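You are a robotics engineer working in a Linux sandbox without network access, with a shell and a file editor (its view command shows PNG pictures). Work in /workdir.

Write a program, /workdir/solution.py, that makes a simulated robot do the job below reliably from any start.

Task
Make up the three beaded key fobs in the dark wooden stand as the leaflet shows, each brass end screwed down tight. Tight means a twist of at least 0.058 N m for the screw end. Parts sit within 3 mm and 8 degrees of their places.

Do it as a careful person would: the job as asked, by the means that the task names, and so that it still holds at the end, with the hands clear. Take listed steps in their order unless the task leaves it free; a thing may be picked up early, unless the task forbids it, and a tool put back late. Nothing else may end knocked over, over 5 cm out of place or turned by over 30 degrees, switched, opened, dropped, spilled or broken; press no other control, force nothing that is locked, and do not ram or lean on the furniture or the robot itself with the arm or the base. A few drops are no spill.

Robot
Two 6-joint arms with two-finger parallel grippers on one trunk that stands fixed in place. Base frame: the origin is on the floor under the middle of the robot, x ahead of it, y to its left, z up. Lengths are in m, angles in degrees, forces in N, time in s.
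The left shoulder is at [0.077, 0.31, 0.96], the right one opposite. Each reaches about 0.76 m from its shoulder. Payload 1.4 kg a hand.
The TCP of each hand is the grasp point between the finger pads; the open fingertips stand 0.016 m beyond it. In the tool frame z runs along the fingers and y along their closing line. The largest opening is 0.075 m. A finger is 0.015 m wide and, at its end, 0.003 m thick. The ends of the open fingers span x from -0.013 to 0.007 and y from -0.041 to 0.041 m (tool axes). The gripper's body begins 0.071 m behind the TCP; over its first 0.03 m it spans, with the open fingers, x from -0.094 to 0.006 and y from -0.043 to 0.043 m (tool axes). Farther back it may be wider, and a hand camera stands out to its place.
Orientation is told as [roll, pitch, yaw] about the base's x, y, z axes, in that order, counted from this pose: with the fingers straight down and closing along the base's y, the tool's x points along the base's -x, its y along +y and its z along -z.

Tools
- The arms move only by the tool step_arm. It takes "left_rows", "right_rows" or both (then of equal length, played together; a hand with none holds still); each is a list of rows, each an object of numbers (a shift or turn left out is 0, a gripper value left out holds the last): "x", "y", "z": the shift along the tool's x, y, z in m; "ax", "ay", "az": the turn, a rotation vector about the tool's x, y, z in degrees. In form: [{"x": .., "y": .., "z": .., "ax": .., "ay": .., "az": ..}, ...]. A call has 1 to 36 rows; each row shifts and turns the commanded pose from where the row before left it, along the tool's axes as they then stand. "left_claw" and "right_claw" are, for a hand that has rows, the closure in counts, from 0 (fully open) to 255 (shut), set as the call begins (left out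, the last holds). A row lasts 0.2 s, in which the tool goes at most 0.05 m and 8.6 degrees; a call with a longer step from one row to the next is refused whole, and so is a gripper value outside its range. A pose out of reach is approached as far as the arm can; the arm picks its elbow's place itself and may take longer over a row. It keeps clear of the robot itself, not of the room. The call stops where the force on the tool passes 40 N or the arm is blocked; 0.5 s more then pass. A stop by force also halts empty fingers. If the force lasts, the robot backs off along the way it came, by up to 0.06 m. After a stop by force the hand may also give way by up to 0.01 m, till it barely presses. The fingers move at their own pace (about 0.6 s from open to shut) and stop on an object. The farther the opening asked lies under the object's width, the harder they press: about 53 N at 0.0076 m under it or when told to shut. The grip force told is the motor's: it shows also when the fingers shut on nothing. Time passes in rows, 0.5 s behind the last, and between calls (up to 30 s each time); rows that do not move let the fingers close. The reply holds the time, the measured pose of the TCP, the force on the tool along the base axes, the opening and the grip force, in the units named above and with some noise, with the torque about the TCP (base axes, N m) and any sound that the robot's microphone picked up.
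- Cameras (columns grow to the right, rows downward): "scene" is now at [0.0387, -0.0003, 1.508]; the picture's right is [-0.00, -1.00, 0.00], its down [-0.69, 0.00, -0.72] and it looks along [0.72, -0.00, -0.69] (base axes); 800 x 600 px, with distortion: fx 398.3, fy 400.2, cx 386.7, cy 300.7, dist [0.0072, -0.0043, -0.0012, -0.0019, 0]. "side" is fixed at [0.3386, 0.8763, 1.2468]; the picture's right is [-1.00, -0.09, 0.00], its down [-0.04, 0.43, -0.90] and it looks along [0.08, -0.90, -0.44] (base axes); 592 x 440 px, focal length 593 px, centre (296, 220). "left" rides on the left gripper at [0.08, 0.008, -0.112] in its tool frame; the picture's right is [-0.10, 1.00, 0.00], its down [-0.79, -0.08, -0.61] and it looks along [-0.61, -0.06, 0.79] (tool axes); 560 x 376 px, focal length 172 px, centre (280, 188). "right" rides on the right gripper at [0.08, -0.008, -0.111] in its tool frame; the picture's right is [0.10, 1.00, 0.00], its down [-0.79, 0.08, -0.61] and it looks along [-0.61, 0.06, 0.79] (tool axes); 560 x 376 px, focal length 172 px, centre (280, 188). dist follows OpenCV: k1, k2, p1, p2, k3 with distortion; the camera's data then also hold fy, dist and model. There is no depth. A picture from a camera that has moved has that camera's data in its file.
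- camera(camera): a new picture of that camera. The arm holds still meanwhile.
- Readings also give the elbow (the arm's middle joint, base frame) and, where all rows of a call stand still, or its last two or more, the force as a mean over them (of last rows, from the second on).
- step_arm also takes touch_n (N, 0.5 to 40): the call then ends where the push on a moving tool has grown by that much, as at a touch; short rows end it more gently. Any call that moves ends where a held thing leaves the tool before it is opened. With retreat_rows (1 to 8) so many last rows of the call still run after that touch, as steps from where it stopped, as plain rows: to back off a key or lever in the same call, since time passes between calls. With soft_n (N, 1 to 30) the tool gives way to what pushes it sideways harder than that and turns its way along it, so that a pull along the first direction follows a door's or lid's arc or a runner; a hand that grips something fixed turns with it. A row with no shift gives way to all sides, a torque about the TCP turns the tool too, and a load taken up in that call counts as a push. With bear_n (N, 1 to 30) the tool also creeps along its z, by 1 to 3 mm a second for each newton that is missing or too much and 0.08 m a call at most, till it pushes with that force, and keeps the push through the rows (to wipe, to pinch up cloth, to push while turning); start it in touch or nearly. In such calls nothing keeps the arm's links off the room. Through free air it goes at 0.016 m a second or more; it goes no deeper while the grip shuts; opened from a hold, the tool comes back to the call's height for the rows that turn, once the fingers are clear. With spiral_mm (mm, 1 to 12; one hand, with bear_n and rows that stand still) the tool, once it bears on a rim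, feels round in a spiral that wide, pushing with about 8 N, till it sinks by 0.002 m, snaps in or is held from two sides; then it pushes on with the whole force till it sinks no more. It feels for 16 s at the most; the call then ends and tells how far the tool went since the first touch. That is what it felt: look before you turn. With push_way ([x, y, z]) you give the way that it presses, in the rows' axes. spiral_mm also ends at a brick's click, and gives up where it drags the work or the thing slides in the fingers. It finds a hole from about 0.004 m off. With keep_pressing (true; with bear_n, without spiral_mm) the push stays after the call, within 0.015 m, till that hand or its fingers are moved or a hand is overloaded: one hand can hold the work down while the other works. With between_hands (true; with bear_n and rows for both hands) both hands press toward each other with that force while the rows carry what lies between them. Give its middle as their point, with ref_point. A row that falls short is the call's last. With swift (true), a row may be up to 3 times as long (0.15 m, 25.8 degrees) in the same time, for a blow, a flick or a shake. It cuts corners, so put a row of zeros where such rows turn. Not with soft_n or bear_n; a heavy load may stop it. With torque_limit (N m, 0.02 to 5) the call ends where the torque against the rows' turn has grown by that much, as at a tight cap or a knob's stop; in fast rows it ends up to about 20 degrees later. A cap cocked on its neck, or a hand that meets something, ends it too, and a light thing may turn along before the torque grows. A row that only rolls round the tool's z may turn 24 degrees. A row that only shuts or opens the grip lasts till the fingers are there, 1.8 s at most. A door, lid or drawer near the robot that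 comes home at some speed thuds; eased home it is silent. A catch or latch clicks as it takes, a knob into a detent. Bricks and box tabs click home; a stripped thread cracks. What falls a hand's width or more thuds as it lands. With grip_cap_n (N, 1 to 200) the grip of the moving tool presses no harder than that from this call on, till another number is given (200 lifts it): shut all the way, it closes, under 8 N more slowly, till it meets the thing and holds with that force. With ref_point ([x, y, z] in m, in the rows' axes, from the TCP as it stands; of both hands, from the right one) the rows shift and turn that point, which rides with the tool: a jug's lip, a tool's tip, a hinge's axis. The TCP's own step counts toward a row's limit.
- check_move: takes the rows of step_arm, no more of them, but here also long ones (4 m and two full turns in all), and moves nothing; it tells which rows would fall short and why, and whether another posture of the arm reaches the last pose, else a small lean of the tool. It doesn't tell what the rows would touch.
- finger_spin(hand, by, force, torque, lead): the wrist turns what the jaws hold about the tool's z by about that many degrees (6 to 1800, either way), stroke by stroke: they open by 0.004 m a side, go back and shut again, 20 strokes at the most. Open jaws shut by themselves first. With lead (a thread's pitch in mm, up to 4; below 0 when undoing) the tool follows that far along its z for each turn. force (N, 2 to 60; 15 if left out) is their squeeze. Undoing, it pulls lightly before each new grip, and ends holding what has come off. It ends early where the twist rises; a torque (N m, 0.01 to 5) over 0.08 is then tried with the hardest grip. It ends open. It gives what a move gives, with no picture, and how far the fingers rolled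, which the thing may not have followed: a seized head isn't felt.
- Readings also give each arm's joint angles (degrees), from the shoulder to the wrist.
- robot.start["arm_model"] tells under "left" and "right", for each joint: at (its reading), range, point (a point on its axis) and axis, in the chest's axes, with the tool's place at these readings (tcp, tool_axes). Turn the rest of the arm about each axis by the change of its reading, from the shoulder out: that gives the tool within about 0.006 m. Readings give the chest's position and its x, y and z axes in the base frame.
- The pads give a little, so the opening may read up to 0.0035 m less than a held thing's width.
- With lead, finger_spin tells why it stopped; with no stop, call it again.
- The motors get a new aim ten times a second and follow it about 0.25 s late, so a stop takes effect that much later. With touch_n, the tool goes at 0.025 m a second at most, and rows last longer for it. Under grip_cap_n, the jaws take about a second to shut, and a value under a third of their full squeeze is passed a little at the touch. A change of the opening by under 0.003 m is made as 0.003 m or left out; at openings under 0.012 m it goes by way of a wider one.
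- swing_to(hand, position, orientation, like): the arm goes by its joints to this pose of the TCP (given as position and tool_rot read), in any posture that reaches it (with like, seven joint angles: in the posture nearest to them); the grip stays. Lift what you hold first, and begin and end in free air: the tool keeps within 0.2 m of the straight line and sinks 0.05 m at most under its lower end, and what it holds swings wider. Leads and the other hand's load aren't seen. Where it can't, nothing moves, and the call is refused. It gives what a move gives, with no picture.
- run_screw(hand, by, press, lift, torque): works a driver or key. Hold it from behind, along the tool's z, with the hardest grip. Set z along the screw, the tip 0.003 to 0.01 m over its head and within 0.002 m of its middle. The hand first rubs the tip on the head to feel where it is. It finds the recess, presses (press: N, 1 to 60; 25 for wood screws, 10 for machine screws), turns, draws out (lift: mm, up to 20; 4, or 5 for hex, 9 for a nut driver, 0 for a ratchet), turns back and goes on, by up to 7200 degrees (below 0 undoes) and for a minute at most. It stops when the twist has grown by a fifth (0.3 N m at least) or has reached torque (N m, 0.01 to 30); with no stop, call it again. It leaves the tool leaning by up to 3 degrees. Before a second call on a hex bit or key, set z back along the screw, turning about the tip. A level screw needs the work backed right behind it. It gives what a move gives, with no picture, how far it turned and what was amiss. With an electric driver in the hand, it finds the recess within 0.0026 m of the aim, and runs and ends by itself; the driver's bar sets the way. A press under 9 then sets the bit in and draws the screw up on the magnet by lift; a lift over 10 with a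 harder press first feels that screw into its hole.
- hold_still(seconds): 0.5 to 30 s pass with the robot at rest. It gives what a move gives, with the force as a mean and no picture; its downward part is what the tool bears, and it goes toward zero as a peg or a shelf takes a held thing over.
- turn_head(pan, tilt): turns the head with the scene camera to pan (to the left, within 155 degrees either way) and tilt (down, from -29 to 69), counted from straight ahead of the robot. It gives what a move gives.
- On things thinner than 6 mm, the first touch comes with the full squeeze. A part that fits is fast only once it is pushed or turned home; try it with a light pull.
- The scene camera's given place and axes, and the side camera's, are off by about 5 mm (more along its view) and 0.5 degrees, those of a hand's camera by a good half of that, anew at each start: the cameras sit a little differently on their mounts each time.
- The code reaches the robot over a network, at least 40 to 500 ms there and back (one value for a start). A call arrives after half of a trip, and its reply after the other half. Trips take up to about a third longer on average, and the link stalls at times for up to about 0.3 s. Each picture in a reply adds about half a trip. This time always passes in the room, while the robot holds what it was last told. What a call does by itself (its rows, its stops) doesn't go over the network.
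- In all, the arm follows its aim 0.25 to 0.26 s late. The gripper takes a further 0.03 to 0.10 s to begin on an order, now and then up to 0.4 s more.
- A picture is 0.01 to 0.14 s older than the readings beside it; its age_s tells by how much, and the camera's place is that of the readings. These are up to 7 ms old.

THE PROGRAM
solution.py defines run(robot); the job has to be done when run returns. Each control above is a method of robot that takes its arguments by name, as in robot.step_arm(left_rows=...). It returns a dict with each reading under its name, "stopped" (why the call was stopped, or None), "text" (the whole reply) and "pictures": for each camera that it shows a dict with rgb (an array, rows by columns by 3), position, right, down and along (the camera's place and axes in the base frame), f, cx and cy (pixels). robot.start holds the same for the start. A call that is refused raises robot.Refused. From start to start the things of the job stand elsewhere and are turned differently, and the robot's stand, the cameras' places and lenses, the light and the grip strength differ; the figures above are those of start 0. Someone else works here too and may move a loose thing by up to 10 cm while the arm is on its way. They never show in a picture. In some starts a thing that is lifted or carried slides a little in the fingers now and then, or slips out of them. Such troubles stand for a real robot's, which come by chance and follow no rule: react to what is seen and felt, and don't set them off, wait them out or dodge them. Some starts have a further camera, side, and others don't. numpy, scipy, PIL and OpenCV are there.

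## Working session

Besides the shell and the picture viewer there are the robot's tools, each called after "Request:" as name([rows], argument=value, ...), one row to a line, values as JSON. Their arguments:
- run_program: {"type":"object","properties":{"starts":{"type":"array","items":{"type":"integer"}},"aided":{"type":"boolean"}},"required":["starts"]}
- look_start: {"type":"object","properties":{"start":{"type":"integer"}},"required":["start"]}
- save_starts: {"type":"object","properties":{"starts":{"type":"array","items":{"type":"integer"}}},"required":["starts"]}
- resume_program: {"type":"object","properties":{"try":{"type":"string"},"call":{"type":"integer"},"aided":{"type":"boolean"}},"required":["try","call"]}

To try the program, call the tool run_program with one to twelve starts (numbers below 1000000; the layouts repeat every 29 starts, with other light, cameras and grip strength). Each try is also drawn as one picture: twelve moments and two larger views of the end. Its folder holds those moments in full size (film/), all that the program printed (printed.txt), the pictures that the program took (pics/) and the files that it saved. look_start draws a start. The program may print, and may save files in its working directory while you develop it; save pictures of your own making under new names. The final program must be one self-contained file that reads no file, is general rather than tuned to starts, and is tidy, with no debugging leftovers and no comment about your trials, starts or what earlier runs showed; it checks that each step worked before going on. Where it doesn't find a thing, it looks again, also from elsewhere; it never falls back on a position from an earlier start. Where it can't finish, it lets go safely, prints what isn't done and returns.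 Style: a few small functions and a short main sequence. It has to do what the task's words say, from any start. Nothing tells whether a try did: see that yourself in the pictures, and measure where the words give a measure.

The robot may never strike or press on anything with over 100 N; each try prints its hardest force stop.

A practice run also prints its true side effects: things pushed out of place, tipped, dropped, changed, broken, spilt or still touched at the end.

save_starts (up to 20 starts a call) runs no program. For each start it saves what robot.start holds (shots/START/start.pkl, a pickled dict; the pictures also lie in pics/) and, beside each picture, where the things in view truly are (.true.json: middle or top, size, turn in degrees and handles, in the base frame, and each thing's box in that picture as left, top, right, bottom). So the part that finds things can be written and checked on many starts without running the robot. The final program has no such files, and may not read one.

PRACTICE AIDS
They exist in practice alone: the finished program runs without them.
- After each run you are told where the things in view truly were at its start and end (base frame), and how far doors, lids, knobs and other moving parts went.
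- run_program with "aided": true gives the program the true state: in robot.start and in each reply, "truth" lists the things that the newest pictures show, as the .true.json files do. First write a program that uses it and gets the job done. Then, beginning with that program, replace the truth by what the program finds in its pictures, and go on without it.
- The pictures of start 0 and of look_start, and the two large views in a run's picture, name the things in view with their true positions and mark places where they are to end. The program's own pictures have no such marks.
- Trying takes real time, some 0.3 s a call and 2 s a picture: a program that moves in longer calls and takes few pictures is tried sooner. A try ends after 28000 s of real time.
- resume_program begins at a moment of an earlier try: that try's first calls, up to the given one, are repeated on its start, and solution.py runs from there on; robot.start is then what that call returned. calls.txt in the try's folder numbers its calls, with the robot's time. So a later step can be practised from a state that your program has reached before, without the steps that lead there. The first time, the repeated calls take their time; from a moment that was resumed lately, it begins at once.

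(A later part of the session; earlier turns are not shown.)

View /workdir/v/a.png

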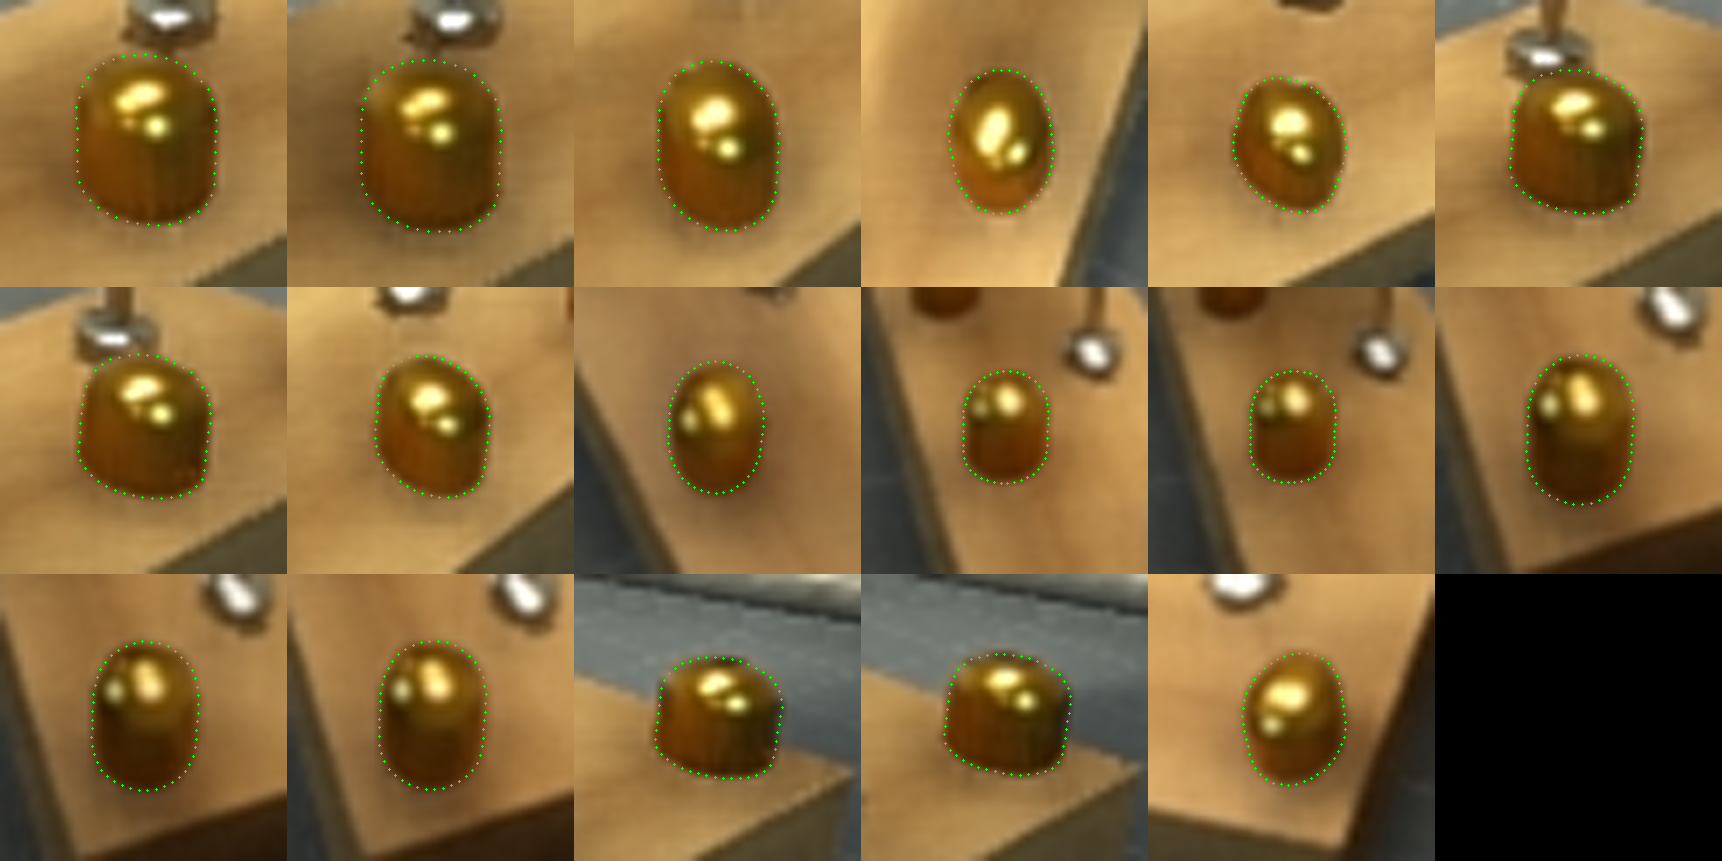

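```bash
cd /workdir; ls; ls dev runs; cat dev/core.py
```

```text
dev
pics
runs
shots
solution.py
start0
v
dev:
base0.py
cal2.py
cal3.py
cal4.py
cal5.py
cal6.py
cal7.py
core.py
dbg.py
e1.py
e2.py
e3.py
e4.py
e5.py
e6.py
e7.py
fitkin.py
geo.py
grid.py
grid2.py
kin.py
rect.py
show.py
sil.py

runs:
002_start1
003_start0
004_start0
004_start11
005_start0
006_start0
006_start11
007_start0
008_start0
009_start0
010_start0
011_start0
012_start0
013_start0
import cv2
import numpy as np
from scipy import ndimage as ndi
from scipy.spatial.transform import Rotation

EX, EY, EZ = np.eye(3)
MAT_Z = 0.741
MAT_PITCH = np.array([0.02593, 0.02533])
JOINT_RANGE = np.radians([[-148, 173], [-88, 118], [2, 175], [-88, 88], [2, 178], [-118, 118]])
PLAY = np.radians([0.11, 0, 0, 0, 0.04, 0.04])
PRIOR = np.r_[[0.02] * 3, [0.015] * 3, [0.003] * 3, [0.006] * 3, [0.03] * 6, [0.006] * 6, [0.5] * 6]


def turn(vector):
    return cv2.Rodrigues(np.asarray(vector, float))[0]


def turn_of(matrix):
    return Rotation.from_matrix(matrix).as_rotvec()


def tool_axes(roll, pitch, yaw):
    return Rotation.from_euler('xyz', [roll, pitch, yaw], degrees=True).as_matrix() * [-1, 1, -1]


def aim(heading, tilt):
    """Tool axes with the fingers leaning out by tilt toward heading and closing level."""
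    return tool_axes(0, -tilt, heading)


def shoulder(side):
    return np.array([0.06, 0.3 * side, 0.96])


def forward(side, q):
    """TCP, tool axes, and a point on and the axis of each joint."""
    points = np.array([[0, 0, 0], [.02, 0, 0], [.02, 0, .264], [-.04, 0, .509], [-.04, 0, .583], [-.04, 0, .583]])
    axes = np.array([-side * EZ, EY, EY, EY, -side * EX, EY])
    rot, shift = np.eye(3), shoulder(side)
    for j in range(6):
        step = turn(axes[j] * q[j])
        point, points[j], axes[j] = points[j].copy(), rot @ points[j] + shift, rot @ axes[j]
        shift, rot = shift + rot @ (point - step @ point), rot @ step
    return rot @ [0.004, -side * 0.1663, 0.583] + shift, rot @ np.array([EX, side * EZ, -side * EY]).T, points, axes


def inverse(side, p, rot):
    """Joint angles for a tool pose, or None out of reach."""
    wrist = p - 0.1663 * rot[:, 2] - 0.044 * rot[:, 0] - shoulder(side)
    azimuth = np.arctan2(wrist[1], wrist[0])
    m = turn(-EZ * azimuth) @ rot @ np.array([EX, side * EZ, -side * EY])
    pitch = np.arctan2(-side * m[0, 1], -side * m[2, 1]) % (2 * np.pi)
    x, z = np.hypot(*wrist[:2]) - 0.02 - 0.074 * np.sin(pitch), wrist[2] - 0.074 * np.cos(pitch)
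    upper, lower, crank = 0.264, np.hypot(0.06, 0.245), np.arctan2(0.06, 0.245)
    cosine = (x * x + z * z - upper ** 2 - lower ** 2) / (2 * upper * lower)
    if abs(cosine) > 1:
        return None
    bend = np.arccos(cosine)
    lift = np.arctan2(x, z) - np.arctan2(lower * np.sin(bend), upper + lower * np.cos(bend))
    q = np.array([-side * azimuth, lift, bend + crank, pitch - lift - bend - crank,
                  np.arccos(np.clip(m[1, 1], -1, 1)), np.arctan2(-side * m[1, 0], side * m[1, 2])])
    return q if np.all((q > JOINT_RANGE[:, 0]) & (q < JOINT_RANGE[:, 1])) else None


class View:
    """A picture with its camera's pose."""

    def __init__(self, picture):
        self.rgb, self.at = picture['rgb'], np.array(picture['position'])
        u, _, v = np.linalg.svd(np.array([picture['right'], picture['down'], picture['along']]).T)
        self.rot = u @ v
        self.focal = np.array([picture['f'], picture.get('fy', picture['f'])])
        self.centre = np.array([picture['cx'], picture['cy']]) - 0.5
        self.lens = np.array(picture.get('dist', np.zeros(5)))

    def pixel(self, points):
        d = (np.asarray(points) - self.at) @ self.rot
        x, y = np.moveaxis(d[..., :2] / np.maximum(d[..., 2:], 1e-4), -1, 0)
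        if self.lens.any():
            k1, k2, p1, p2, k3 = self.lens
            r = np.minimum(x * x + y * y, 2.0)
            gain = 1 + k1 * r + k2 * r * r + k3 * r ** 3
            x, y = x * gain + 2 * p1 * x * y + p2 * (r + 2 * x * x), y * gain + p1 * (r + 2 * y * y) + 2 * p2 * x * y
        return np.stack([x, y], -1) * self.focal + self.centre

    def rays(self, uv):
        xy = (np.asarray(uv) - self.centre) / self.focal
        return np.concatenate([xy, np.ones_like(xy[..., :1])], -1)


def mat_lines(view):
    """Rays to points on the mat's grid lines, the coordinate that each line fixes, and weights."""
    image = cv2.GaussianBlur(view.rgb.astype(np.float32), (0, 0), 0.7)
    grey, soft = image.mean(2), cv2.GaussianBlur(image, (0, 0), 2.0)
    level, log = soft.mean(2) + 8, np.log(soft + 8)
    edge = np.abs(cv2.Sobel(log, -1, 1, 0)).max(2) + np.abs(cv2.Sobel(log, -1, 0, 1)).max(2)
    v, u = np.mgrid[:grey.shape[0], :grey.shape[1]].astype(np.float32)
    rays = view.rays(np.stack([u, v], -1)).astype(np.float32)
    near = -rays @ view.rot[2] > (view.at[2] - MAT_Z) / 0.45 * np.linalg.norm(rays, axis=2)
    plain = near & (ndi.maximum_filter(edge, 3) < 0.28) & (soft[..., 0] - soft[..., 2] < 0.28 * level) & (level > 35)
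    plain[:3] = plain[-3:] = plain[:, :3] = plain[:, -3:] = False
    fine = (grey - cv2.GaussianBlur(grey, (0, 0), 2.0)) / level * plain
    found = []
    for axis in (0, 1):
        along = (view.rot[1 - axis, :2] - rays[..., :2] * view.rot[1 - axis, 2]).astype(np.float32)
        tx, ty = cv2.split(along / (np.linalg.norm(along, axis=2, keepdims=True) + 1e-9))
        ridge = sum(cv2.remap(fine, u + k * tx, v + k * ty, cv2.INTER_LINEAR) for k in np.linspace(-9, 9, 13).tolist()) / 13
        low, high = (cv2.remap(ridge, u - k * ty, v + k * tx, cv2.INTER_CUBIC) for k in (-1, 1))
        floor = max(0.003, -np.percentile(ridge[plain], 10)) if plain.any() else 1.0
        top = plain & (ridge > floor) & (ridge > low) & (ridge > high)
        shift = 0.5 * (high - low)[top] / (2 * ridge - low - high)[top]
        found.append(np.c_[view.rays(np.c_[u[top] - shift * ty[top], v[top] + shift * tx[top]]),
                           np.full(top.sum(), axis), np.minimum(ridge[top] / floor - 0.7, 2.0) / 2])
    found = np.vstack(found)
    return found[:, :3], found[:, 3].astype(int), found[:, 4]


def line_direction(rays, weights, axis):
    """The way that one family of grid lines runs, searched round the base axis."""
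    rays = rays / np.linalg.norm(rays, axis=1)[:, None]

    def sharpness(tip):
        angle = np.arctan2(rays[:, axis] - tip[0] * rays[:, 1 - axis], tip[1] * rays[:, 1 - axis] - rays[:, 2])
        return (np.diff(np.convolve(np.bincount(((angle + 3.2) * bins).astype(int), weights, 3), [1, 2, 1])) ** 2).sum()

    best = np.zeros(2)
    for step, count, bins in ((0.75, 12, 215), (0.2, 4, 345)):
        steps = np.radians(np.arange(-count, count + 1) * step)
        best = max(best + np.stack(np.meshgrid(steps, steps), -1).reshape(-1, 2), key=sharpness)
    way = np.ones(3)
    way[axis], way[2] = best
    return way / np.linalg.norm(way)


def seek_mat(view, origin):
    """Sets a view whose pose is degrees and centimetres off onto the nearest fit of the grid."""
    rays, axis, weights = mat_lines(view)
    along_y, along_x = (line_direction(rays[axis == a] @ view.rot.T, weights[axis == a], a) for a in (0, 1))
    u, _, v = np.linalg.svd(np.array([along_x, along_y, np.cross(along_x, along_y)]))
    view.rot = u @ v @ view.rot
    rays, axis, weights = mat_lines(view)
    rays = rays @ view.rot.T
    heights = view.at[2] - MAT_Z + np.arange(-0.025, 0.025, 0.0004)
    waves = np.array([np.exp(2j * np.pi / MAT_PITCH[a] * np.outer(heights, rays[axis == a, a] / -rays[axis == a, 2]))
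                      @ weights[axis == a] for a in (0, 1)])
    best = np.abs(waves).sum(0).argmax()
    xy = origin - np.angle(waves[:, best]) / (2 * np.pi) * MAT_PITCH
    view.at = np.r_[xy + np.round((view.at[:2] - xy) / MAT_PITCH) * MAT_PITCH, MAT_Z + heights[best]]


def fit_mat(view, origin):
    """Camera pose from the grid: axes, place, covariance, and the share of line points that fit."""
    rays, axis, weights = mat_lines(view)
    rot, at, moved = view.rot, view.at, np.zeros(6)
    across, rows = np.eye(3)[axis], np.arange(len(axis))
    prior = np.diag(np.r_[[0.02] * 3, [0.004] * 3] ** -2) * 5
    for width in (3, 3, 2, 2, 1.5, 1.2, 1, 1):
        way, height = rays @ rot.T, at[2] - MAT_Z
        hit = at[axis] - way[rows, axis] * height / np.minimum(way[:, 2], -1e-3)
        line = origin[axis] + np.round((hit - origin[axis]) / MAT_PITCH[axis]) * MAT_PITCH[axis]
        normal = across * height + np.outer(line - at[axis], EZ)
        scale = view.focal[0] / (np.linalg.norm((normal @ rot)[:, :2], axis=1) + 1e-9)
        miss = (normal * way).sum(1) * scale
        slope = np.c_[np.cross(way, normal), -across[:, :2] * way[:, 2:], way[rows, axis]] * scale[:, None]
        usable = weights * (-0.025 * way[:, 2] * scale > 6)
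        trust = usable / (1 + (miss / width) ** 2) ** 2
        info = slope.T @ (slope * trust[:, None]) + prior
        step = -np.linalg.solve(info, slope.T @ (trust * miss) + prior @ moved)
        rot, at, moved = turn(step[:3]) @ rot, at + step[3:], moved + step
    return rot, at, 5 * np.linalg.inv(info), trust.sum() / (usable.sum() + 60)


class Arm:
    """One arm, with the difference between its readings and its true pose learnt from the mat's grid."""

    def __init__(self, robot, name):
        self.robot, self.name, self.side = robot, name, 1 if name == 'left' else -1
        self.errors, self.sights, self.drift = np.zeros(len(PRIOR)), [], None
        self.play, self.q, self.origin = np.zeros(6), None, None
        view, rot = View(robot.start['pictures'][name]), tool_axes(*robot.start[name + '_tool_rot'])
        self.mount = rot.T @ (view.at - robot.start[name + '_position']), rot.T @ view.rot
        self.read(robot.start)

    def read(self, reply):
        self.reply = reply
        self.gap, self.force = reply[self.name + '_finger_gap'], np.array(reply[self.name + '_force'])
        self.set_told(np.array(reply[self.name + '_position']), tool_axes(*reply[self.name + '_tool_rot']))

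    def set_told(self, p, rot):
        q = inverse(self.side, p, rot)
        if q is None:
            q = np.radians(np.delete(self.reply[self.name + '_joint angles'], 2))
        self.pass_through(q)
        self.told = p, rot
        self.p, self.rot = self.true_pose(q, self.play)

    def pass_through(self, q):
        if self.q is not None:
            self.play = np.clip(self.play + self.q - q, -PLAY, PLAY)
        self.q = q

    def joint_terms(self, q, play):
        return np.hstack([np.eye(6), np.diag(q - np.radians([0, 40, 80, 30, 90, 0])), np.diag(play)])

    def model(self, q, play):
        """Tool pose, camera pose, and how the camera pose changes with the errors."""
        e, terms, base = self.errors, self.joint_terms(q, play), shoulder(self.side)
        p, rot, points, axes = forward(self.side, q + play + terms @ e[12:])
        at, look = p + rot @ (self.mount[0] + e[6:9]), rot @ self.mount[1] @ turn(e[9:12])
        slope = np.block([[np.eye(3), np.zeros((3, 6)), look, axes.T @ terms],
                          [np.cross(np.eye(3), at - base).T, np.eye(3), rot, np.zeros((3, 3)), np.cross(axes, at - points).T @ terms]])
        lean = turn(e[:3])
        return lean @ (p - base) + base + e[3:6], lean @ rot, lean @ (at - base) + base + e[3:6], lean @ look, slope

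    def true_pose(self, q, play):
        p, rot = self.model(q, play)[:2]
        if self.drift is not None:
            place, spin, shift = self.drift
            fade = np.exp(-(np.linalg.norm(p - place) / 0.06) ** 2)
            p, rot = p + fade * shift, turn(fade * spin) @ rot
        return p, rot

    def refit(self, rounds):
        for _ in range(rounds):
            info, pull = np.diag(PRIOR ** -2.0), -self.errors / PRIOR ** 2
            for q, play, rot, at, weight in self.sights[:12] + self.sights[12:][-60:]:
                _, _, seen_at, seen_rot, slope = self.model(q, play)
                miss = np.r_[turn_of(rot @ seen_rot.T), at - seen_at]
                trust = 1 / (1 + miss @ weight @ miss / 40) if len(self.sights) > 4 else 1
                info, pull = info + trust * slope.T @ weight @ slope, pull + trust * slope.T @ weight @ miss
            self.errors = self.errors + np.linalg.solve(info, pull)

    def look(self, seek=False):
        """A picture of the hand's camera, with its true pose."""
        reply = self.robot.camera(camera=self.name)
        view = View(reply['pictures'][self.name])
        rot = view.rot @ self.mount[1].T
        self.set_told(view.at - rot @ self.mount[0], rot)
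        view.at, view.rot = self.model(self.q, self.play)[2:4]
        if seek:
            seek_mat(view, self.origin)
        rot, at, spread, view.share = fit_mat(view, self.origin)
        self.drift = None
        view.miss = np.r_[np.degrees(turn_of(rot @ view.rot.T)), (at - view.at) * 1000]
        if view.share > 0.45:
            noise = np.diag(np.r_[[0.0012] * 3, [0.0004] * 3] ** 2)
            self.sights.append((self.q, self.play, rot, at, np.linalg.inv(spread + noise)))
            self.refit(4 if seek else 1)
            p, _, view.at, view.rot, _ = self.model(self.q, self.play)
            fix = noise @ np.linalg.solve(spread + noise, np.r_[turn_of(rot @ view.rot.T), at - view.at])
            self.drift = p, fix[:3], fix[3:] + np.cross(fix[:3], p - view.at)
            view.at, view.rot = view.at + fix[3:], turn(fix[:3]) @ view.rot
        self.p, self.rot = self.true_pose(self.q, self.play)
        view.tool = self.p, self.rot
        record(self, view, reply)
        return view

    def joints_for(self, p, rot):
        """The readings at which the tool truly has this pose, or None out of reach."""
        base, lean = shoulder(self.side), turn(self.errors[:3])
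        q = inverse(self.side, lean.T @ (p - base - self.errors[3:6]) + base, lean.T @ rot)
        if q is None:
            return None
        q = q - self.errors[12:18]
        for _ in range(3):
            got_p, got_rot = self.true_pose(q, np.clip(self.play + self.q - q, -PLAY, PLAY))
            tcp, _, points, axes = forward(self.side, q)
            slope = np.vstack([axes.T, np.cross(axes, tcp - points).T])
            q = q + np.linalg.solve(slope.T @ slope + 1e-6 * np.eye(6), slope.T @ np.r_[turn_of(rot @ got_rot.T), p - got_p])
        return q if np.all((q > JOINT_RANGE[:, 0]) & (q < JOINT_RANGE[:, 1])) else None

    def send(self, path, claw=None, still=0, **options):
        """Goes through a list of joint readings, one row each."""
        rows, (p, rot) = [], self.told
        for q in path:
            next_p, next_rot = forward(self.side, q)[:2]
            step = np.r_[rot.T @ (next_p - p), np.degrees(turn_of(rot.T @ next_rot))]
            rows.append(dict(zip(('x', 'y', 'z', 'ax', 'ay', 'az'), step.tolist())))
            p, rot = next_p, next_rot
        rows += [{'x': 0.0}] * still
        if claw is not None:
            options[self.name + '_claw'] = int(claw)
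        for first in range(0, len(rows), 36):
            reply = self.robot.step_arm(**{self.name + '_rows': rows[first:first + 36]}, **options)
            self.read(reply)
            if reply['stopped']:
                break
        return reply

    def line(self, p, rot=None, step=0.03):
        rot = self.rot if rot is None else rot
        spin = turn_of(rot @ self.rot.T)
        count = int(max(np.linalg.norm(p - self.p) / step, np.linalg.norm(spin) / 0.11)) + 1
        return [self.joints_for(self.p + (p - self.p) * s, turn(spin * s) @ self.rot) for s in np.arange(1, count + 1) / count]

    def move(self, p, rot=None, step=0.03, still=1, **options):
        path = self.line(np.asarray(p, float), rot, step)
        assert all(q is not None for q in path), ('out of reach', self.name, p)
        return self.send(path, still=still, **options)

    def swing(self, p, rot, **options):
        goal = self.joints_for(np.asarray(p, float), rot)
        assert goal is not None, ('out of reach', self.name, p)
        count = int(max(np.linalg.norm(p - self.p) / 0.025, np.abs(goal - self.q).max() / 0.08)) + 1
        return self.send([self.q + (goal - self.q) * s for s in np.arange(1, count + 1) / count], still=2, **options)

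    def settle(self, p, rot, across=0.0006, up=0.0015, tries=6):
        for _ in range(tries):
            miss = np.asarray(p) - self.p
            if np.hypot(*miss[:2]) < across and abs(miss[2]) < up and np.linalg.norm(turn_of(rot @ self.rot.T)) < 0.02:
                return True
            self.move(p, rot)
        return False

    def bearing(self, p):
        return np.degrees(np.arctan2(p[1] - 0.3 * self.side, p[0] - 0.06))
```

```bash
cd /workdir; cat dev/dbg.py; echo ------; cat dev/e6.py; echo ------; cat dev/sil.py; echo -----; cat dev/show.py; echo ----; cat dev/geo.py; echo ----; cat dev/rect.py
```

```text
import pickle
np.set_printoptions(precision=4, suppress=True, linewidth=200)
TAG = ['']
def record(arm, view, reply):
    with open('log.pkl', 'ab') as f:
        pickle.dump(dict(name=arm.name, tag=TAG[0], view=dict(view.__dict__), q=arm.q, play=arm.play, gap=arm.gap, errors=arm.errors, truth=reply.get('truth'), t=arm.reply['time_s'], raw=reply['pictures'][arm.name]), f)
    view.truth = reply.get('truth')
    note('look', arm.name, TAG[0], 'share %.2f' % view.share, view.miss.round(2))
def note(*a):
    with open('notes.txt', 'a') as f: print(*a, file=f)
def state(a, what=''):
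    r = a.reply
    extra = [l for l in r['text'].split('\n') if not l.startswith(('left_', 'right_', 'time_s', 'chest', 'head')) and 'joints allow' not in l]
    note(what, a.name, 't', r['time_s'], 'p', a.p.round(4), 'f', a.force, 'tq', r[a.name + '_torque'], 'gap', a.gap, 'grip', r[a.name + '_finger_force'], r['stopped'] or '', *extra)
def things(v, name=''):
    return [(t['centre'], t['yaw'], t['tilt']) for t in (v.truth or []) if t['name'].startswith(name)]
def calibrate(a):
    for i, (x, y, z, h, t) in enumerate([(.45, .14, .93, 0, 15), (.47, .12, .91, 15, 25), (.52, .16, .92, -20, 35), (.58, .1, .92, 0, 45), (.45, .0, .91, -20, 20), (.52, -.03, .92, 15, 40), (.5, .22, .89, 20, 25), (.42, .1, .88, -10, 10)]):
        p = np.array([x, y * a.side, z]); a.swing(p, aim(a.bearing(p) + h * a.side, t)); TAG[0] = 'cal'; a.look(seek=i < 4)
    note(a.name, 'errors', a.errors.round(4))
def park(a): a.swing(np.array([0.22, 0.3 * a.side, 0.95]), aim(0, 0))
def store(name, *arms):
    pickle.dump({a.name: {k: v for k, v in a.__dict__.items() if k not in ('robot', 'reply')} for a in arms}, open(name + '.pkl', 'wb'))
    note('STORED', name, 't', arms[0].robot.hold_still(seconds=0.5)['time_s'])
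def restore(robot, path):
    out = []
    for name, d in pickle.load(open(path, 'rb')).items():
        a = Arm.__new__(Arm); a.__dict__.update(d); a.robot = robot; a.read(robot.start); out.append(a)
    return out
def see(a, tag, name=''):
    TAG[0] = tag; v = a.look(); note('   truth', things(v, name)) if name else None; return v
def creep(a, xy, rot, z_end, step=0.0012, steer_until=-1, lag=0.008):
    pushed, start, track = 0.0, a.p[2], []
    while a.p[2] > z_end and pushed - (start - a.p[2]) < lag:
        goal = np.r_[a.p[:2] + (0.8 * (xy - a.p[:2]) if a.p[2] > steer_until else 0), a.p[2] - step]
        a.move(goal, rot, still=0); pushed += step
        track.append(np.r_[(a.p[:2] - xy) * 1000, (a.p[2] - z_end) * 1000, a.force[2]])
    note(np.array(track).T.round(1))
    return a.p[2] <= z_end
def tcp_for(point, rot, above=0.0045):
    ahead = rot[:, 2] * [1, 1, 0] - rot[:, 0] * [1, 1, 0]; ahead /= np.linalg.norm(ahead)
    return np.asarray(point) - above * EZ - 0.001 * ahead - rot @ [0.005, 0, 0.014]
------
def run(robot):
    L, R = restore(robot, '/workdir/runs/012_start0/pushed.pkl')
    L.move(L.p + [0, 0, 0.016], step=0.004); state(L, 'unload')
    L.send([], claw=150, still=3); L.move(L.p + [0, 0, 0.07], step=0.02); see(L, 'left', 'bead bar')
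    bead = np.array([0.513, 0.336, 0.749]); rot = aim(L.bearing(bead), 35); goal = tcp_for(bead, rot, 0.003)
    L.swing(goal + [0, 0, 0.1], rot, claw=125); see(L, 'above', 'black'); L.move(goal + [0, 0, 0.012], rot, step=0.02); see(L, 'above', 'black')
    creep(L, goal[:2], rot, goal[2] + 0.0005, step=0.002); state(L, 'at'); see(L, 'at', 'black')
    L.send([], claw=255, still=6, grip_cap_n=20); state(L, 'closed'); v = see(L, 'closed', 'black')
    held = L.rot.T @ (bead - L.p); held[1] = 0; note('held', held)
    L.move(L.p + [0, 0, 0.12], step=0.02); state(L, 'lifted'); see(L, 'lifted', 'black'); note(L.p + L.rot @ held)
    rod = np.array([0.6, 0.0846, 0.838]); rot = aim(-25, 35); base = rod + [0, 0, 0.005] - rot @ held
    L.swing(base + [0, 0, 0.03], rot); see(L, 'over', 'black'); note(L.p + L.rot @ held)
    L.held = held; store('bead', L, R)
    for dx, dy in [(0, 0), (1.2, 0), (-1.2, 0), (0, 1.2), (0, -1.2), (2.2, 0), (0, 2.2)]:
        goal = base + [dx / 1000, dy / 1000, 0]
        L.move(goal + [0, 0, 0.012], rot, step=0.005); note('=====', dx, dy); see(L, 'over')
        ok = creep(L, goal[:2], rot, base[2] - 0.006, step=0.0015, steer_until=base[2] - 0.001, lag=0.013)
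        state(L, 'down %s' % ok); v = see(L, 'down', 'black'); note(things(v, 'bead bar')[0], L.p + L.rot @ held); see(R, 'obs')
        L.move(np.r_[L.p[:2], base[2] + 0.014], step=0.002); state(L, 'up')
------
exec(open('dev/rect.py').read())
from scipy.optimize import minimize
def sample(image, uv):
    flat=np.asarray(uv,np.float32).reshape(-1,2); pad=np.zeros((-(-len(flat)//1024)*1024,2),np.float32); pad[:len(flat)]=flat
    out=cv2.remap(image,pad.reshape(-1,1024,2),None,cv2.INTER_CUBIC,borderMode=cv2.BORDER_REPLICATE)
    return out.reshape((-1,)+image.shape[2:])[:len(flat)].reshape(np.shape(uv)[:-1]+image.shape[2:])
def profile(r,h,top,bot):
    a=np.linspace(0,np.pi/2,5)
    return np.r_[np.c_[r-bot+bot*np.sin(a),bot-bot*np.cos(a)],np.c_[r-top+top*np.cos(a),h-top+top*np.sin(a)]]
def outline(v,foot,prof,n=48):
    a=np.linspace(0,2*np.pi,48,endpoint=False)
    P=np.stack(np.broadcast_arrays(prof[:,:1]*np.cos(a),prof[:,:1]*np.sin(a),prof[:,1:]),-1).reshape(-1,3)+foot
    uv=v.pixel(P); hull=uv[cv2.convexHull(uv.astype(np.float32),returnPoints=False)[:,0]]; hull=np.r_[hull,hull[:1]]
    s=np.r_[0,np.cumsum(np.linalg.norm(np.diff(hull,axis=0),axis=1))]; t=np.linspace(0,s[-1],n,endpoint=False)
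    c=np.c_[np.interp(t,s,hull[:,0]),np.interp(t,s,hull[:,1])]; d=np.roll(c,-1,0)-np.roll(c,1,0); nrm=np.c_[d[:,1],-d[:,0]]/np.linalg.norm(d,axis=1)[:,None]
    return c,nrm
def score(v,foot,prof):
    if not hasattr(v,'img'): v.img=cv2.GaussianBlur(v.rgb.astype(np.float32),(0,0),0.5)
    c,n=outline(v,foot,prof); d=np.linalg.norm(sample(v.img,c+0.8*n)-sample(v.img,c-0.8*n),axis=1)
    return np.sqrt(d).mean()
def visible(v,foot,far=0.26):
    uv=v.pixel(foot); return np.linalg.norm(foot-v.at)<far and 25<uv[0]<535 and 25<uv[1]<160 and (foot-v.at)@v.rot[:,2]>0.05
-----
import sys,pickle,cv2,numpy as np
def load(path):
    out=[]
    with open(path,'rb') as f:
        while True:
            try: out.append(pickle.load(f))
            except EOFError: return out
def sheet(ims,cols,path='v/a.png'):
    ims=list(ims)
    while len(ims)%cols: ims.append(np.zeros_like(ims[0]))
    cv2.imwrite(path,np.vstack([np.hstack(ims[i:i+cols]) for i in range(0,len(ims),cols)])[...,::-1])
def crop(l,w=70,h=55,k=4,c=None,label=''):
    c=(280,165) if c is None else c
    im=cv2.getRectSubPix(l['view']['rgb'],(2*w,2*h),(float(round(c[0]))+.5,float(round(c[1]))+.5))[::-1,::-1]
    im=cv2.resize(im,None,fx=k,fy=k,interpolation=cv2.INTER_CUBIC)
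    cv2.putText(im,label+' '+l['name'][0]+' '+l['tag'],(3,14),0,0.5,(255,255,0),1); return im
if __name__=='__main__':
    L=load(sys.argv[1]+'/log.pkl'); idx=eval(sys.argv[2]); w,h,k,cols=eval(sys.argv[3]) if len(sys.argv)>3 else (70,55,3,4)
    sheet([crop(L[i],w,h,k,label=str(i%len(L))) for i in idx if i<len(L)],cols)
----
import numpy as np, cv2, pickle, json, glob
from scipy.spatial.transform import Rotation as Rot
np.set_printoptions(precision=4,suppress=True,linewidth=200)
def project(p, X):
    X=np.asarray(X,float); d=X-p['position']
    z=d@p['along']; x=d@p['right']/z; y=d@p['down']/z
    if 'dist' in p:
        k1,k2,p1,p2,k3=p['dist']; r=x*x+y*y; g=1+k1*r+k2*r*r+k3*r**3
        x,y=x*g+2*p1*x*y+p2*(r+2*x*x), y*g+p1*(r+2*y*y)+2*p2*x*y
    return np.stack([p['cx']+p['f']*x,p['cy']+p.get('fy',p['f'])*y],-1)
def ortho(p,x0,x1,y0,y1,z,res):
    xs=np.arange(x1,x0,-res); ys=np.arange(y1,y0,-res)
    X=np.stack(np.broadcast_arrays(xs[:,None],ys[None,:],z),-1)
    uv=project(p,X).astype(np.float32)
    return cv2.remap(p['rgb'],uv[...,0],uv[...,1],cv2.INTER_CUBIC)
def truth(i):
    th={}
    for f in glob.glob(f'/workdir/shots/{i}/pics/*.true.json'):
        for t in json.load(open(f))['things']: th[(t['name'],tuple(t['centre']))]=t
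    return list(th.values())
def start(i): return pickle.load(open(f'/workdir/shots/{i}/start.pkl','rb'))
----
import sys; sys.path.insert(0,'dev')
from show import *
from core import *
np.set_printoptions(precision=4, suppress=True, linewidth=200)
def mk(l):
    v=View.__new__(View); v.__dict__.update(l['view']); return v
def rect(v,o,a,b,ra,rb,res=0.0001,grid=0.005,gain=1.0):
    A=np.arange(ra[0],ra[1],res); B=np.arange(rb[1],rb[0],-res)
    X=o+A[None,:,None]*a+B[:,None,None]*b; uv=v.pixel(X).astype(np.float32)
    im=cv2.remap(v.rgb,uv[...,0],uv[...,1],cv2.INTER_CUBIC); im=(255*(im/255.)**(1/gain)).astype(np.uint8)
    if grid:
      for x in np.arange(np.ceil(ra[0]/grid)*grid,ra[1],grid):
        for y in np.arange(np.ceil(rb[0]/grid)*grid,rb[1],grid):
            cv2.circle(im,(int(round((x-ra[0])/res)),int(round((rb[1]-y)/res))),1,(255,0,0) if abs(x)<1e-6 or abs(y)<1e-6 else (0,255,0),-1)
    return im
```

View /workdir/start0/pics/000_scene.png

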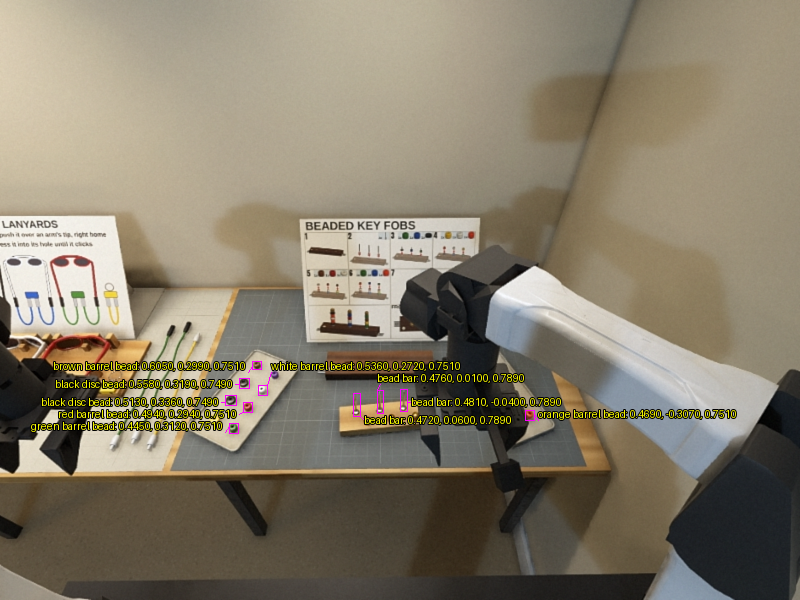

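```bash
cd /workdir; cat dev/e7.py; echo; cat runs/013_start0/notes.txt | head -80; cat runs/013_start0/printed.txt | tail -20; tail -5 runs/013_start0/calls.txt; ls runs/013_start0; ls v pics | head -60
```

```text
def run(robot):
    L, R = Arm(robot, 'left'), Arm(robot, 'right')
    rot = aim(-20, 40); top = np.array([0.6, 0.1, 0.93]); Z = turn(EZ * np.radians(-20))
    park(R); L.swing(top, rot)
    def raw(d, n=1, still=0, **kw):
        before = L.told[0]
        r = robot.step_arm(left_rows=[dict(zip('xyz', (rot.T @ np.array(d) / n).tolist()))] * n + [{'x': 0.0}] * still, **kw); L.read(r)
        return ((L.told[0] - before - d) @ Z * 1000).round(1).tolist()
    def series(name, count, *a, **kw):
        L.move(top + [0, 0, 0.01], rot); L.move(top, rot, still=3); out = np.array([raw(*a, **kw) for _ in range(count)])
        note(name, 'step std', out.std(0).round(2)); note(np.cumsum(out, 0).round(1).T)
    series('still', 14, [0, 0, 0], still=1)
    series('still long', 10, [0, 0, 0], still=10)
    series('1mm', 14, [0, 0, -0.001], still=1)
    series('3mm', 14, [0, 0, -0.003], still=1)
    series('3mm 6 rows', 14, [0, 0, -0.003], n=6, still=1)
    series('3mm touch', 14, [0, 0, -0.003], still=1, touch_n=40)

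unload left t 121.1 p [0.6    0.0851 0.8148] f [-2.6  0.5 -0.2] tq [0.03, 0.0, 0.04] gap 0.0029 grip 28.6 
look left left share 0.83 [ 0.09  0.17  0.05  0.26 -0.2   0.18]
   truth [([0.6, 0.084, 0.793], -90.0, 0), ([0.475, 0.01, 0.789], -84.0, 0), ([0.48, -0.039, 0.789], -84.0, 0)]
look left above share 0.66 [-0.05  0.16 -0.27  1.05  0.85  0.31]
   truth [([0.558, 0.319, 0.749], 65.0, 0), ([0.513, 0.336, 0.749], 65.0, 0)]
look left above share 0.55 [-0.17 -0.17  0.1  -0.49  0.07 -0.14]
   truth [([0.558, 0.319, 0.749], 65.0, 0), ([0.513, 0.336, 0.749], 65.0, 0)]
[[-1.9 -2.   0.7 -0.4 -0.2 -0.6  0.1  2.2  0.8 -0.1]
 [ 1.5 -0.  -0.4 -0.1 -0.3 -0.   0.6  0.8  0.4 -0.4]
 [14.7 12.6 11.1  8.6  5.7  3.8  1.6  1.7  0.1 -1.6]
 [ 2.2  0.8 -0.7  0.9  1.8  1.8  0.6 -0.1  1.   2.8]]
at left t 139.3 p [0.508  0.3352 0.7593] f [-5.5 -1.1  2.8] tq [-0.01, -0.03, -0.01] gap 0.0378 grip 0.0 
look left at share 0.66 [-0.11 -0.14 -0.1   0.09 -0.07 -0.16]
   truth [([0.558, 0.319, 0.749], 65.0, 0), ([0.513, 0.336, 0.749], 65.0, 0)]
closed left t 142.7 p [0.5091 0.3344 0.7595] f [ 1.3 -1.1 -0.2] tq [0.04, 0.0, 0.0] gap 0.0196 grip 15.7 
look left closed share 0.65 [ 0.01 -0.04 -0.05 -0.11  0.22 -0.4 ]
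   truth [([0.558, 0.319, 0.749], 65.0, 0), ([0.514, 0.334, 0.749], 64.0, 0)]
held [0.0029 0.     0.0105]
lifted left t 145.2 p [0.5066 0.3344 0.8713] f [-0.4  0.2 -0.9] tq [-0.02, 0.01, 0.0] gap 0.0196 grip 15.9 
look left lifted share 0.68 [-0.03  0.08 -0.23  0.57 -0.12  0.  ]
   truth [([0.558, 0.319, 0.749], 65.0, 0), ([0.511, 0.334, 0.861], 64.0, 1)]
[0.5106 0.334  0.8609]
look left over share 0.83 [ 0.07  0.08 -0.01 -0.14 -0.88  0.42]
   truth [([0.558, 0.319, 0.749], 65.0, 0), ([0.602, 0.084, 0.876], 35.0, 1)]
[0.6015 0.0846 0.8761]
STORED bead t 150.3
===== 0 0
look left over share 0.82 [ 0.15  0.12 -0.01  0.09 -0.95  0.38]
[[-0.6 -0.7 -0.8 -0.8 -0.3  0.3  0.6  1.   0.8 -0.8 -0.5 -1.3  0.5 -0.8 -1.9]
 [ 0.1 -0.1  0.1 -0.9  0.1  0.2 -0.5  0.7  0.1  1.2  1.1  1.   0.1  0.5  0.8]
 [21.3 18.4 17.2 16.6 12.2 10.9 11.1  7.5  7.7  2.2  2.3  0.4  2.8  0.4 -2.5]
 [ 0.7  0.2  1.3 -0.8  0.  -0.1 -0.2 -0.4 -2.4  1.   0.9 -0.4  1.6 -1.  -1.3]]
down True left t 167.6 p [0.5948 0.087  0.8448] f [-3.5  1.5 -1.3] tq [-0.02, -0.05, 0.01] gap 0.0196 grip 15.9 
look left down share 0.81 [ 0.07  0.02  0.06 -0.03 -0.1  -0.25]
   truth [([0.558, 0.319, 0.749], 65.0, 0), ([0.6, 0.085, 0.834], 35.0, 0)]
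([0.6, 0.085, 0.793], -90.0, 0) [0.5991 0.0857 0.8346]
look right obs share 0.69 [ 0.04 -0.13 -0.09 -0.29 -0.19 -0.26]
up left t 171.5 p [0.5951 0.0875 0.8604] f [ 1.1 -1.  -0.9] tq [-0.01, -0.01, 0.0] gap 0.0196 grip 15.2 
===== 1.2 0
look left over share 0.82 [ 0.1   0.16  0.04  0.44 -0.24  0.26]
[[-0.4 -0.9  1.  -0.9  0.9  1.   0.6 -0.8 -0.3  0.7  0.4 -1.3 -0.7  0.5  0.   0.1  0.9]
 [ 0.6  0.4 -0.5 -0.1  0.1 -0.1  0.1  0.1  0.2  0.3  0.2  0.   0.3  0.  -0.   0.2  0.5]
 [19.1 16.8 19.3 17.9 17.9 15.7 14.6 10.7  8.   9.7  9.3  3.5  1.8  1.8  2.5  1.8 -1. ]
 [ 0.1  0.6  0.  -0.9 -0.5  0.4  0.4 -1.3 -0.2 -0.8  0.6  0.4 -1.   0.5  0.4  1.2  0.2]]
down True left t 191.2 p [0.5988 0.0866 0.8462] f [ 8.2 -3.2  0.2] tq [0.05, 0.09, 0.05] gap 0.0196 grip 16.0 
look left down share 0.81 [ 0.08  0.06  0.16  0.2   0.38 -0.14]
   truth [([0.558, 0.319, 0.749], 65.0, 0), ([0.603, 0.085, 0.835], 35.0, 0)]
([0.601, 0.085, 0.793], -90.0, 2) [0.6027 0.0858 0.8353]
look right obs share 0.69 [ 0.02 -0.08 -0.08 -0.12 -0.26 -0.18]
up left t 195.0 p [0.5983 0.0885 0.8628] f [-1.6 -0.3 -1.7] tq [0.02, -0.02, -0.02] gap 0.0196 grip 16.2 
===== -1.2 0
look left over share 0.82 [0.09 0.14 0.12 0.44 0.36 0.12]
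[[-0.2 -0.7 -0.4  0.5  1.1  0.1 -0.2 -0.3  0.2 -0.   0.6  0.3 -0.8 -1.6 -0.7]
 [ 1.3 -0.4 -1.1  0.2  0.2  0.4  0.5  0.1 -0.4  0.   1.   0.1 -0.7  0.  -0.2]
 [16.8 16.2 16.9 18.  15.8 13.2 12.   8.6  8.9  7.2  6.   6.3  4.   0.7 -0.1]
 [ 0.2  0.7 -0.4  1.1 -0.4  0.2  1.6  0.3 -1.1  0.3  0.2  0.4  0.6 -1.8  0.4]]
down True left t 211.0 p [0.5948 0.0859 0.8471] f [ 7.1 -1.6  0.4] tq [-0.02, 0.08, -0.01] gap 0.0196 grip 16.2 
look left down share 0.81 [ 0.04  0.04  0.08  0.56  0.25 -0.46]
   truth [([0.558, 0.319, 0.749], 65.0, 0), ([0.599, 0.084, 0.835], 35.0, 1)]
([0.6, 0.084, 0.793], -90.0, 0) [0.5984 0.0843 0.8356]
look right obs share 0.70 [ 0.02 -0.09 -0.09 -0.16 -0.32 -0.16]
up left t 214.7 p [0.5929 0.0873 0.8613] f [-5.2  1.5 -0.6] tq [-0.02, -0.06, -0.01] gap 0.0196 grip 16.4 
===== 0 1.2
look left over share 0.83 [ 0.11  0.16  0.03  0.1  -0.6   0.5 ]
[[ 0.9  1.4 -0.6  0.1 -0.5 -1.1 -0.2  0.3  1.7 -0.9 -0.6  2.5 -0.3 -1.1 -1.5 -1.3 -2.1]
 [ 1.1  0.3  0.2 -0.1 -0.2 -0.5 -0.6  0.4  0.4  0.8  0.1 -0.6 -0.4  0.5  0.1  0.5  0.7]
 [23.1 23.2 19.1 18.5 16.7 15.3 13.7 13.1 12.5  7.4  8.6  7.1  7.6  4.7  3.2  2.  -0.5]
 [-1.   1.2  0.5  0.1  0.6 -0.7 -0.4 -1.3 -0.5 -0.2 -0.5  0.6 -0.9  0.7 -0.1  0.2  1.3]]
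down True left t 235.3 p [0.5946 0.088  0.8467] f [ 2.1 -1.1  1.3] tq [0.01, 0.04, -0.01] gap 0.0196 grip 16.4 
look left down share 0.81 [ 0.03  0.02  0.06  0.16 -0.   -0.17]
   truth [([0.558, 0.319, 0.749], 65.0, 0), ([0.6, 0.086, 0.836], 35.0, 0)]
([0.6, 0.085, 0.793], -90.0, 1) [0.5989 0.0866 0.8364]
look right obs share 0.69 [-0.   -0.06 -0.09 -0.06 -0.33 -0.13]
up left t 239.6 p [0.5954 0.0885 0.8622] f [-1.3  0.3 -0.8] tq [-0.01, -0.05, 0.03] gap 0.0196 grip 15.9 
===== 0 -1.2
look left over share 0.83 [ 0.08  0.17  0.1   0.43 -0.05  0.07]
[[-0.7  0.6  0.2 -0.3  0.4 -0.6  1.1  0.6 -0.3 -0.5  0.2 -0.4  0.4  0.4 -1.3]
 [-0.1  0.2 -0.4 -0.2  0.6 -0.2  0.4  0.1  0.6  0.3  0.2  0.1  0.1  1.   1.6]
 [20.5 22.2 19.8 17.5 16.  14.9 14.8 11.2  8.5  8.5  8.2  5.2  4.7  1.6 -2.4]
 [ 0.7  0.5  0.5 -1.2 -0.3  0.4  0.4 -0.2 -1.2  0.4  1.1  0.   0.3  0.  -0.4]]
273 299.3 s step_arm
274 300.2 s step_arm
275 300.3 s camera
276 300.6 s camera
277 303.0 s step_arm
bead.pkl
calls.txt
film
film.png
log.pkl
notes.txt
pics
printed.txt
solution.py
pics:

v:
G0.pkl
G11.pkl
H0.pkl
H11.pkl
a.png
a.py
b.png
b.py
cal0.pkl
cal11.pkl
leaf.py
```

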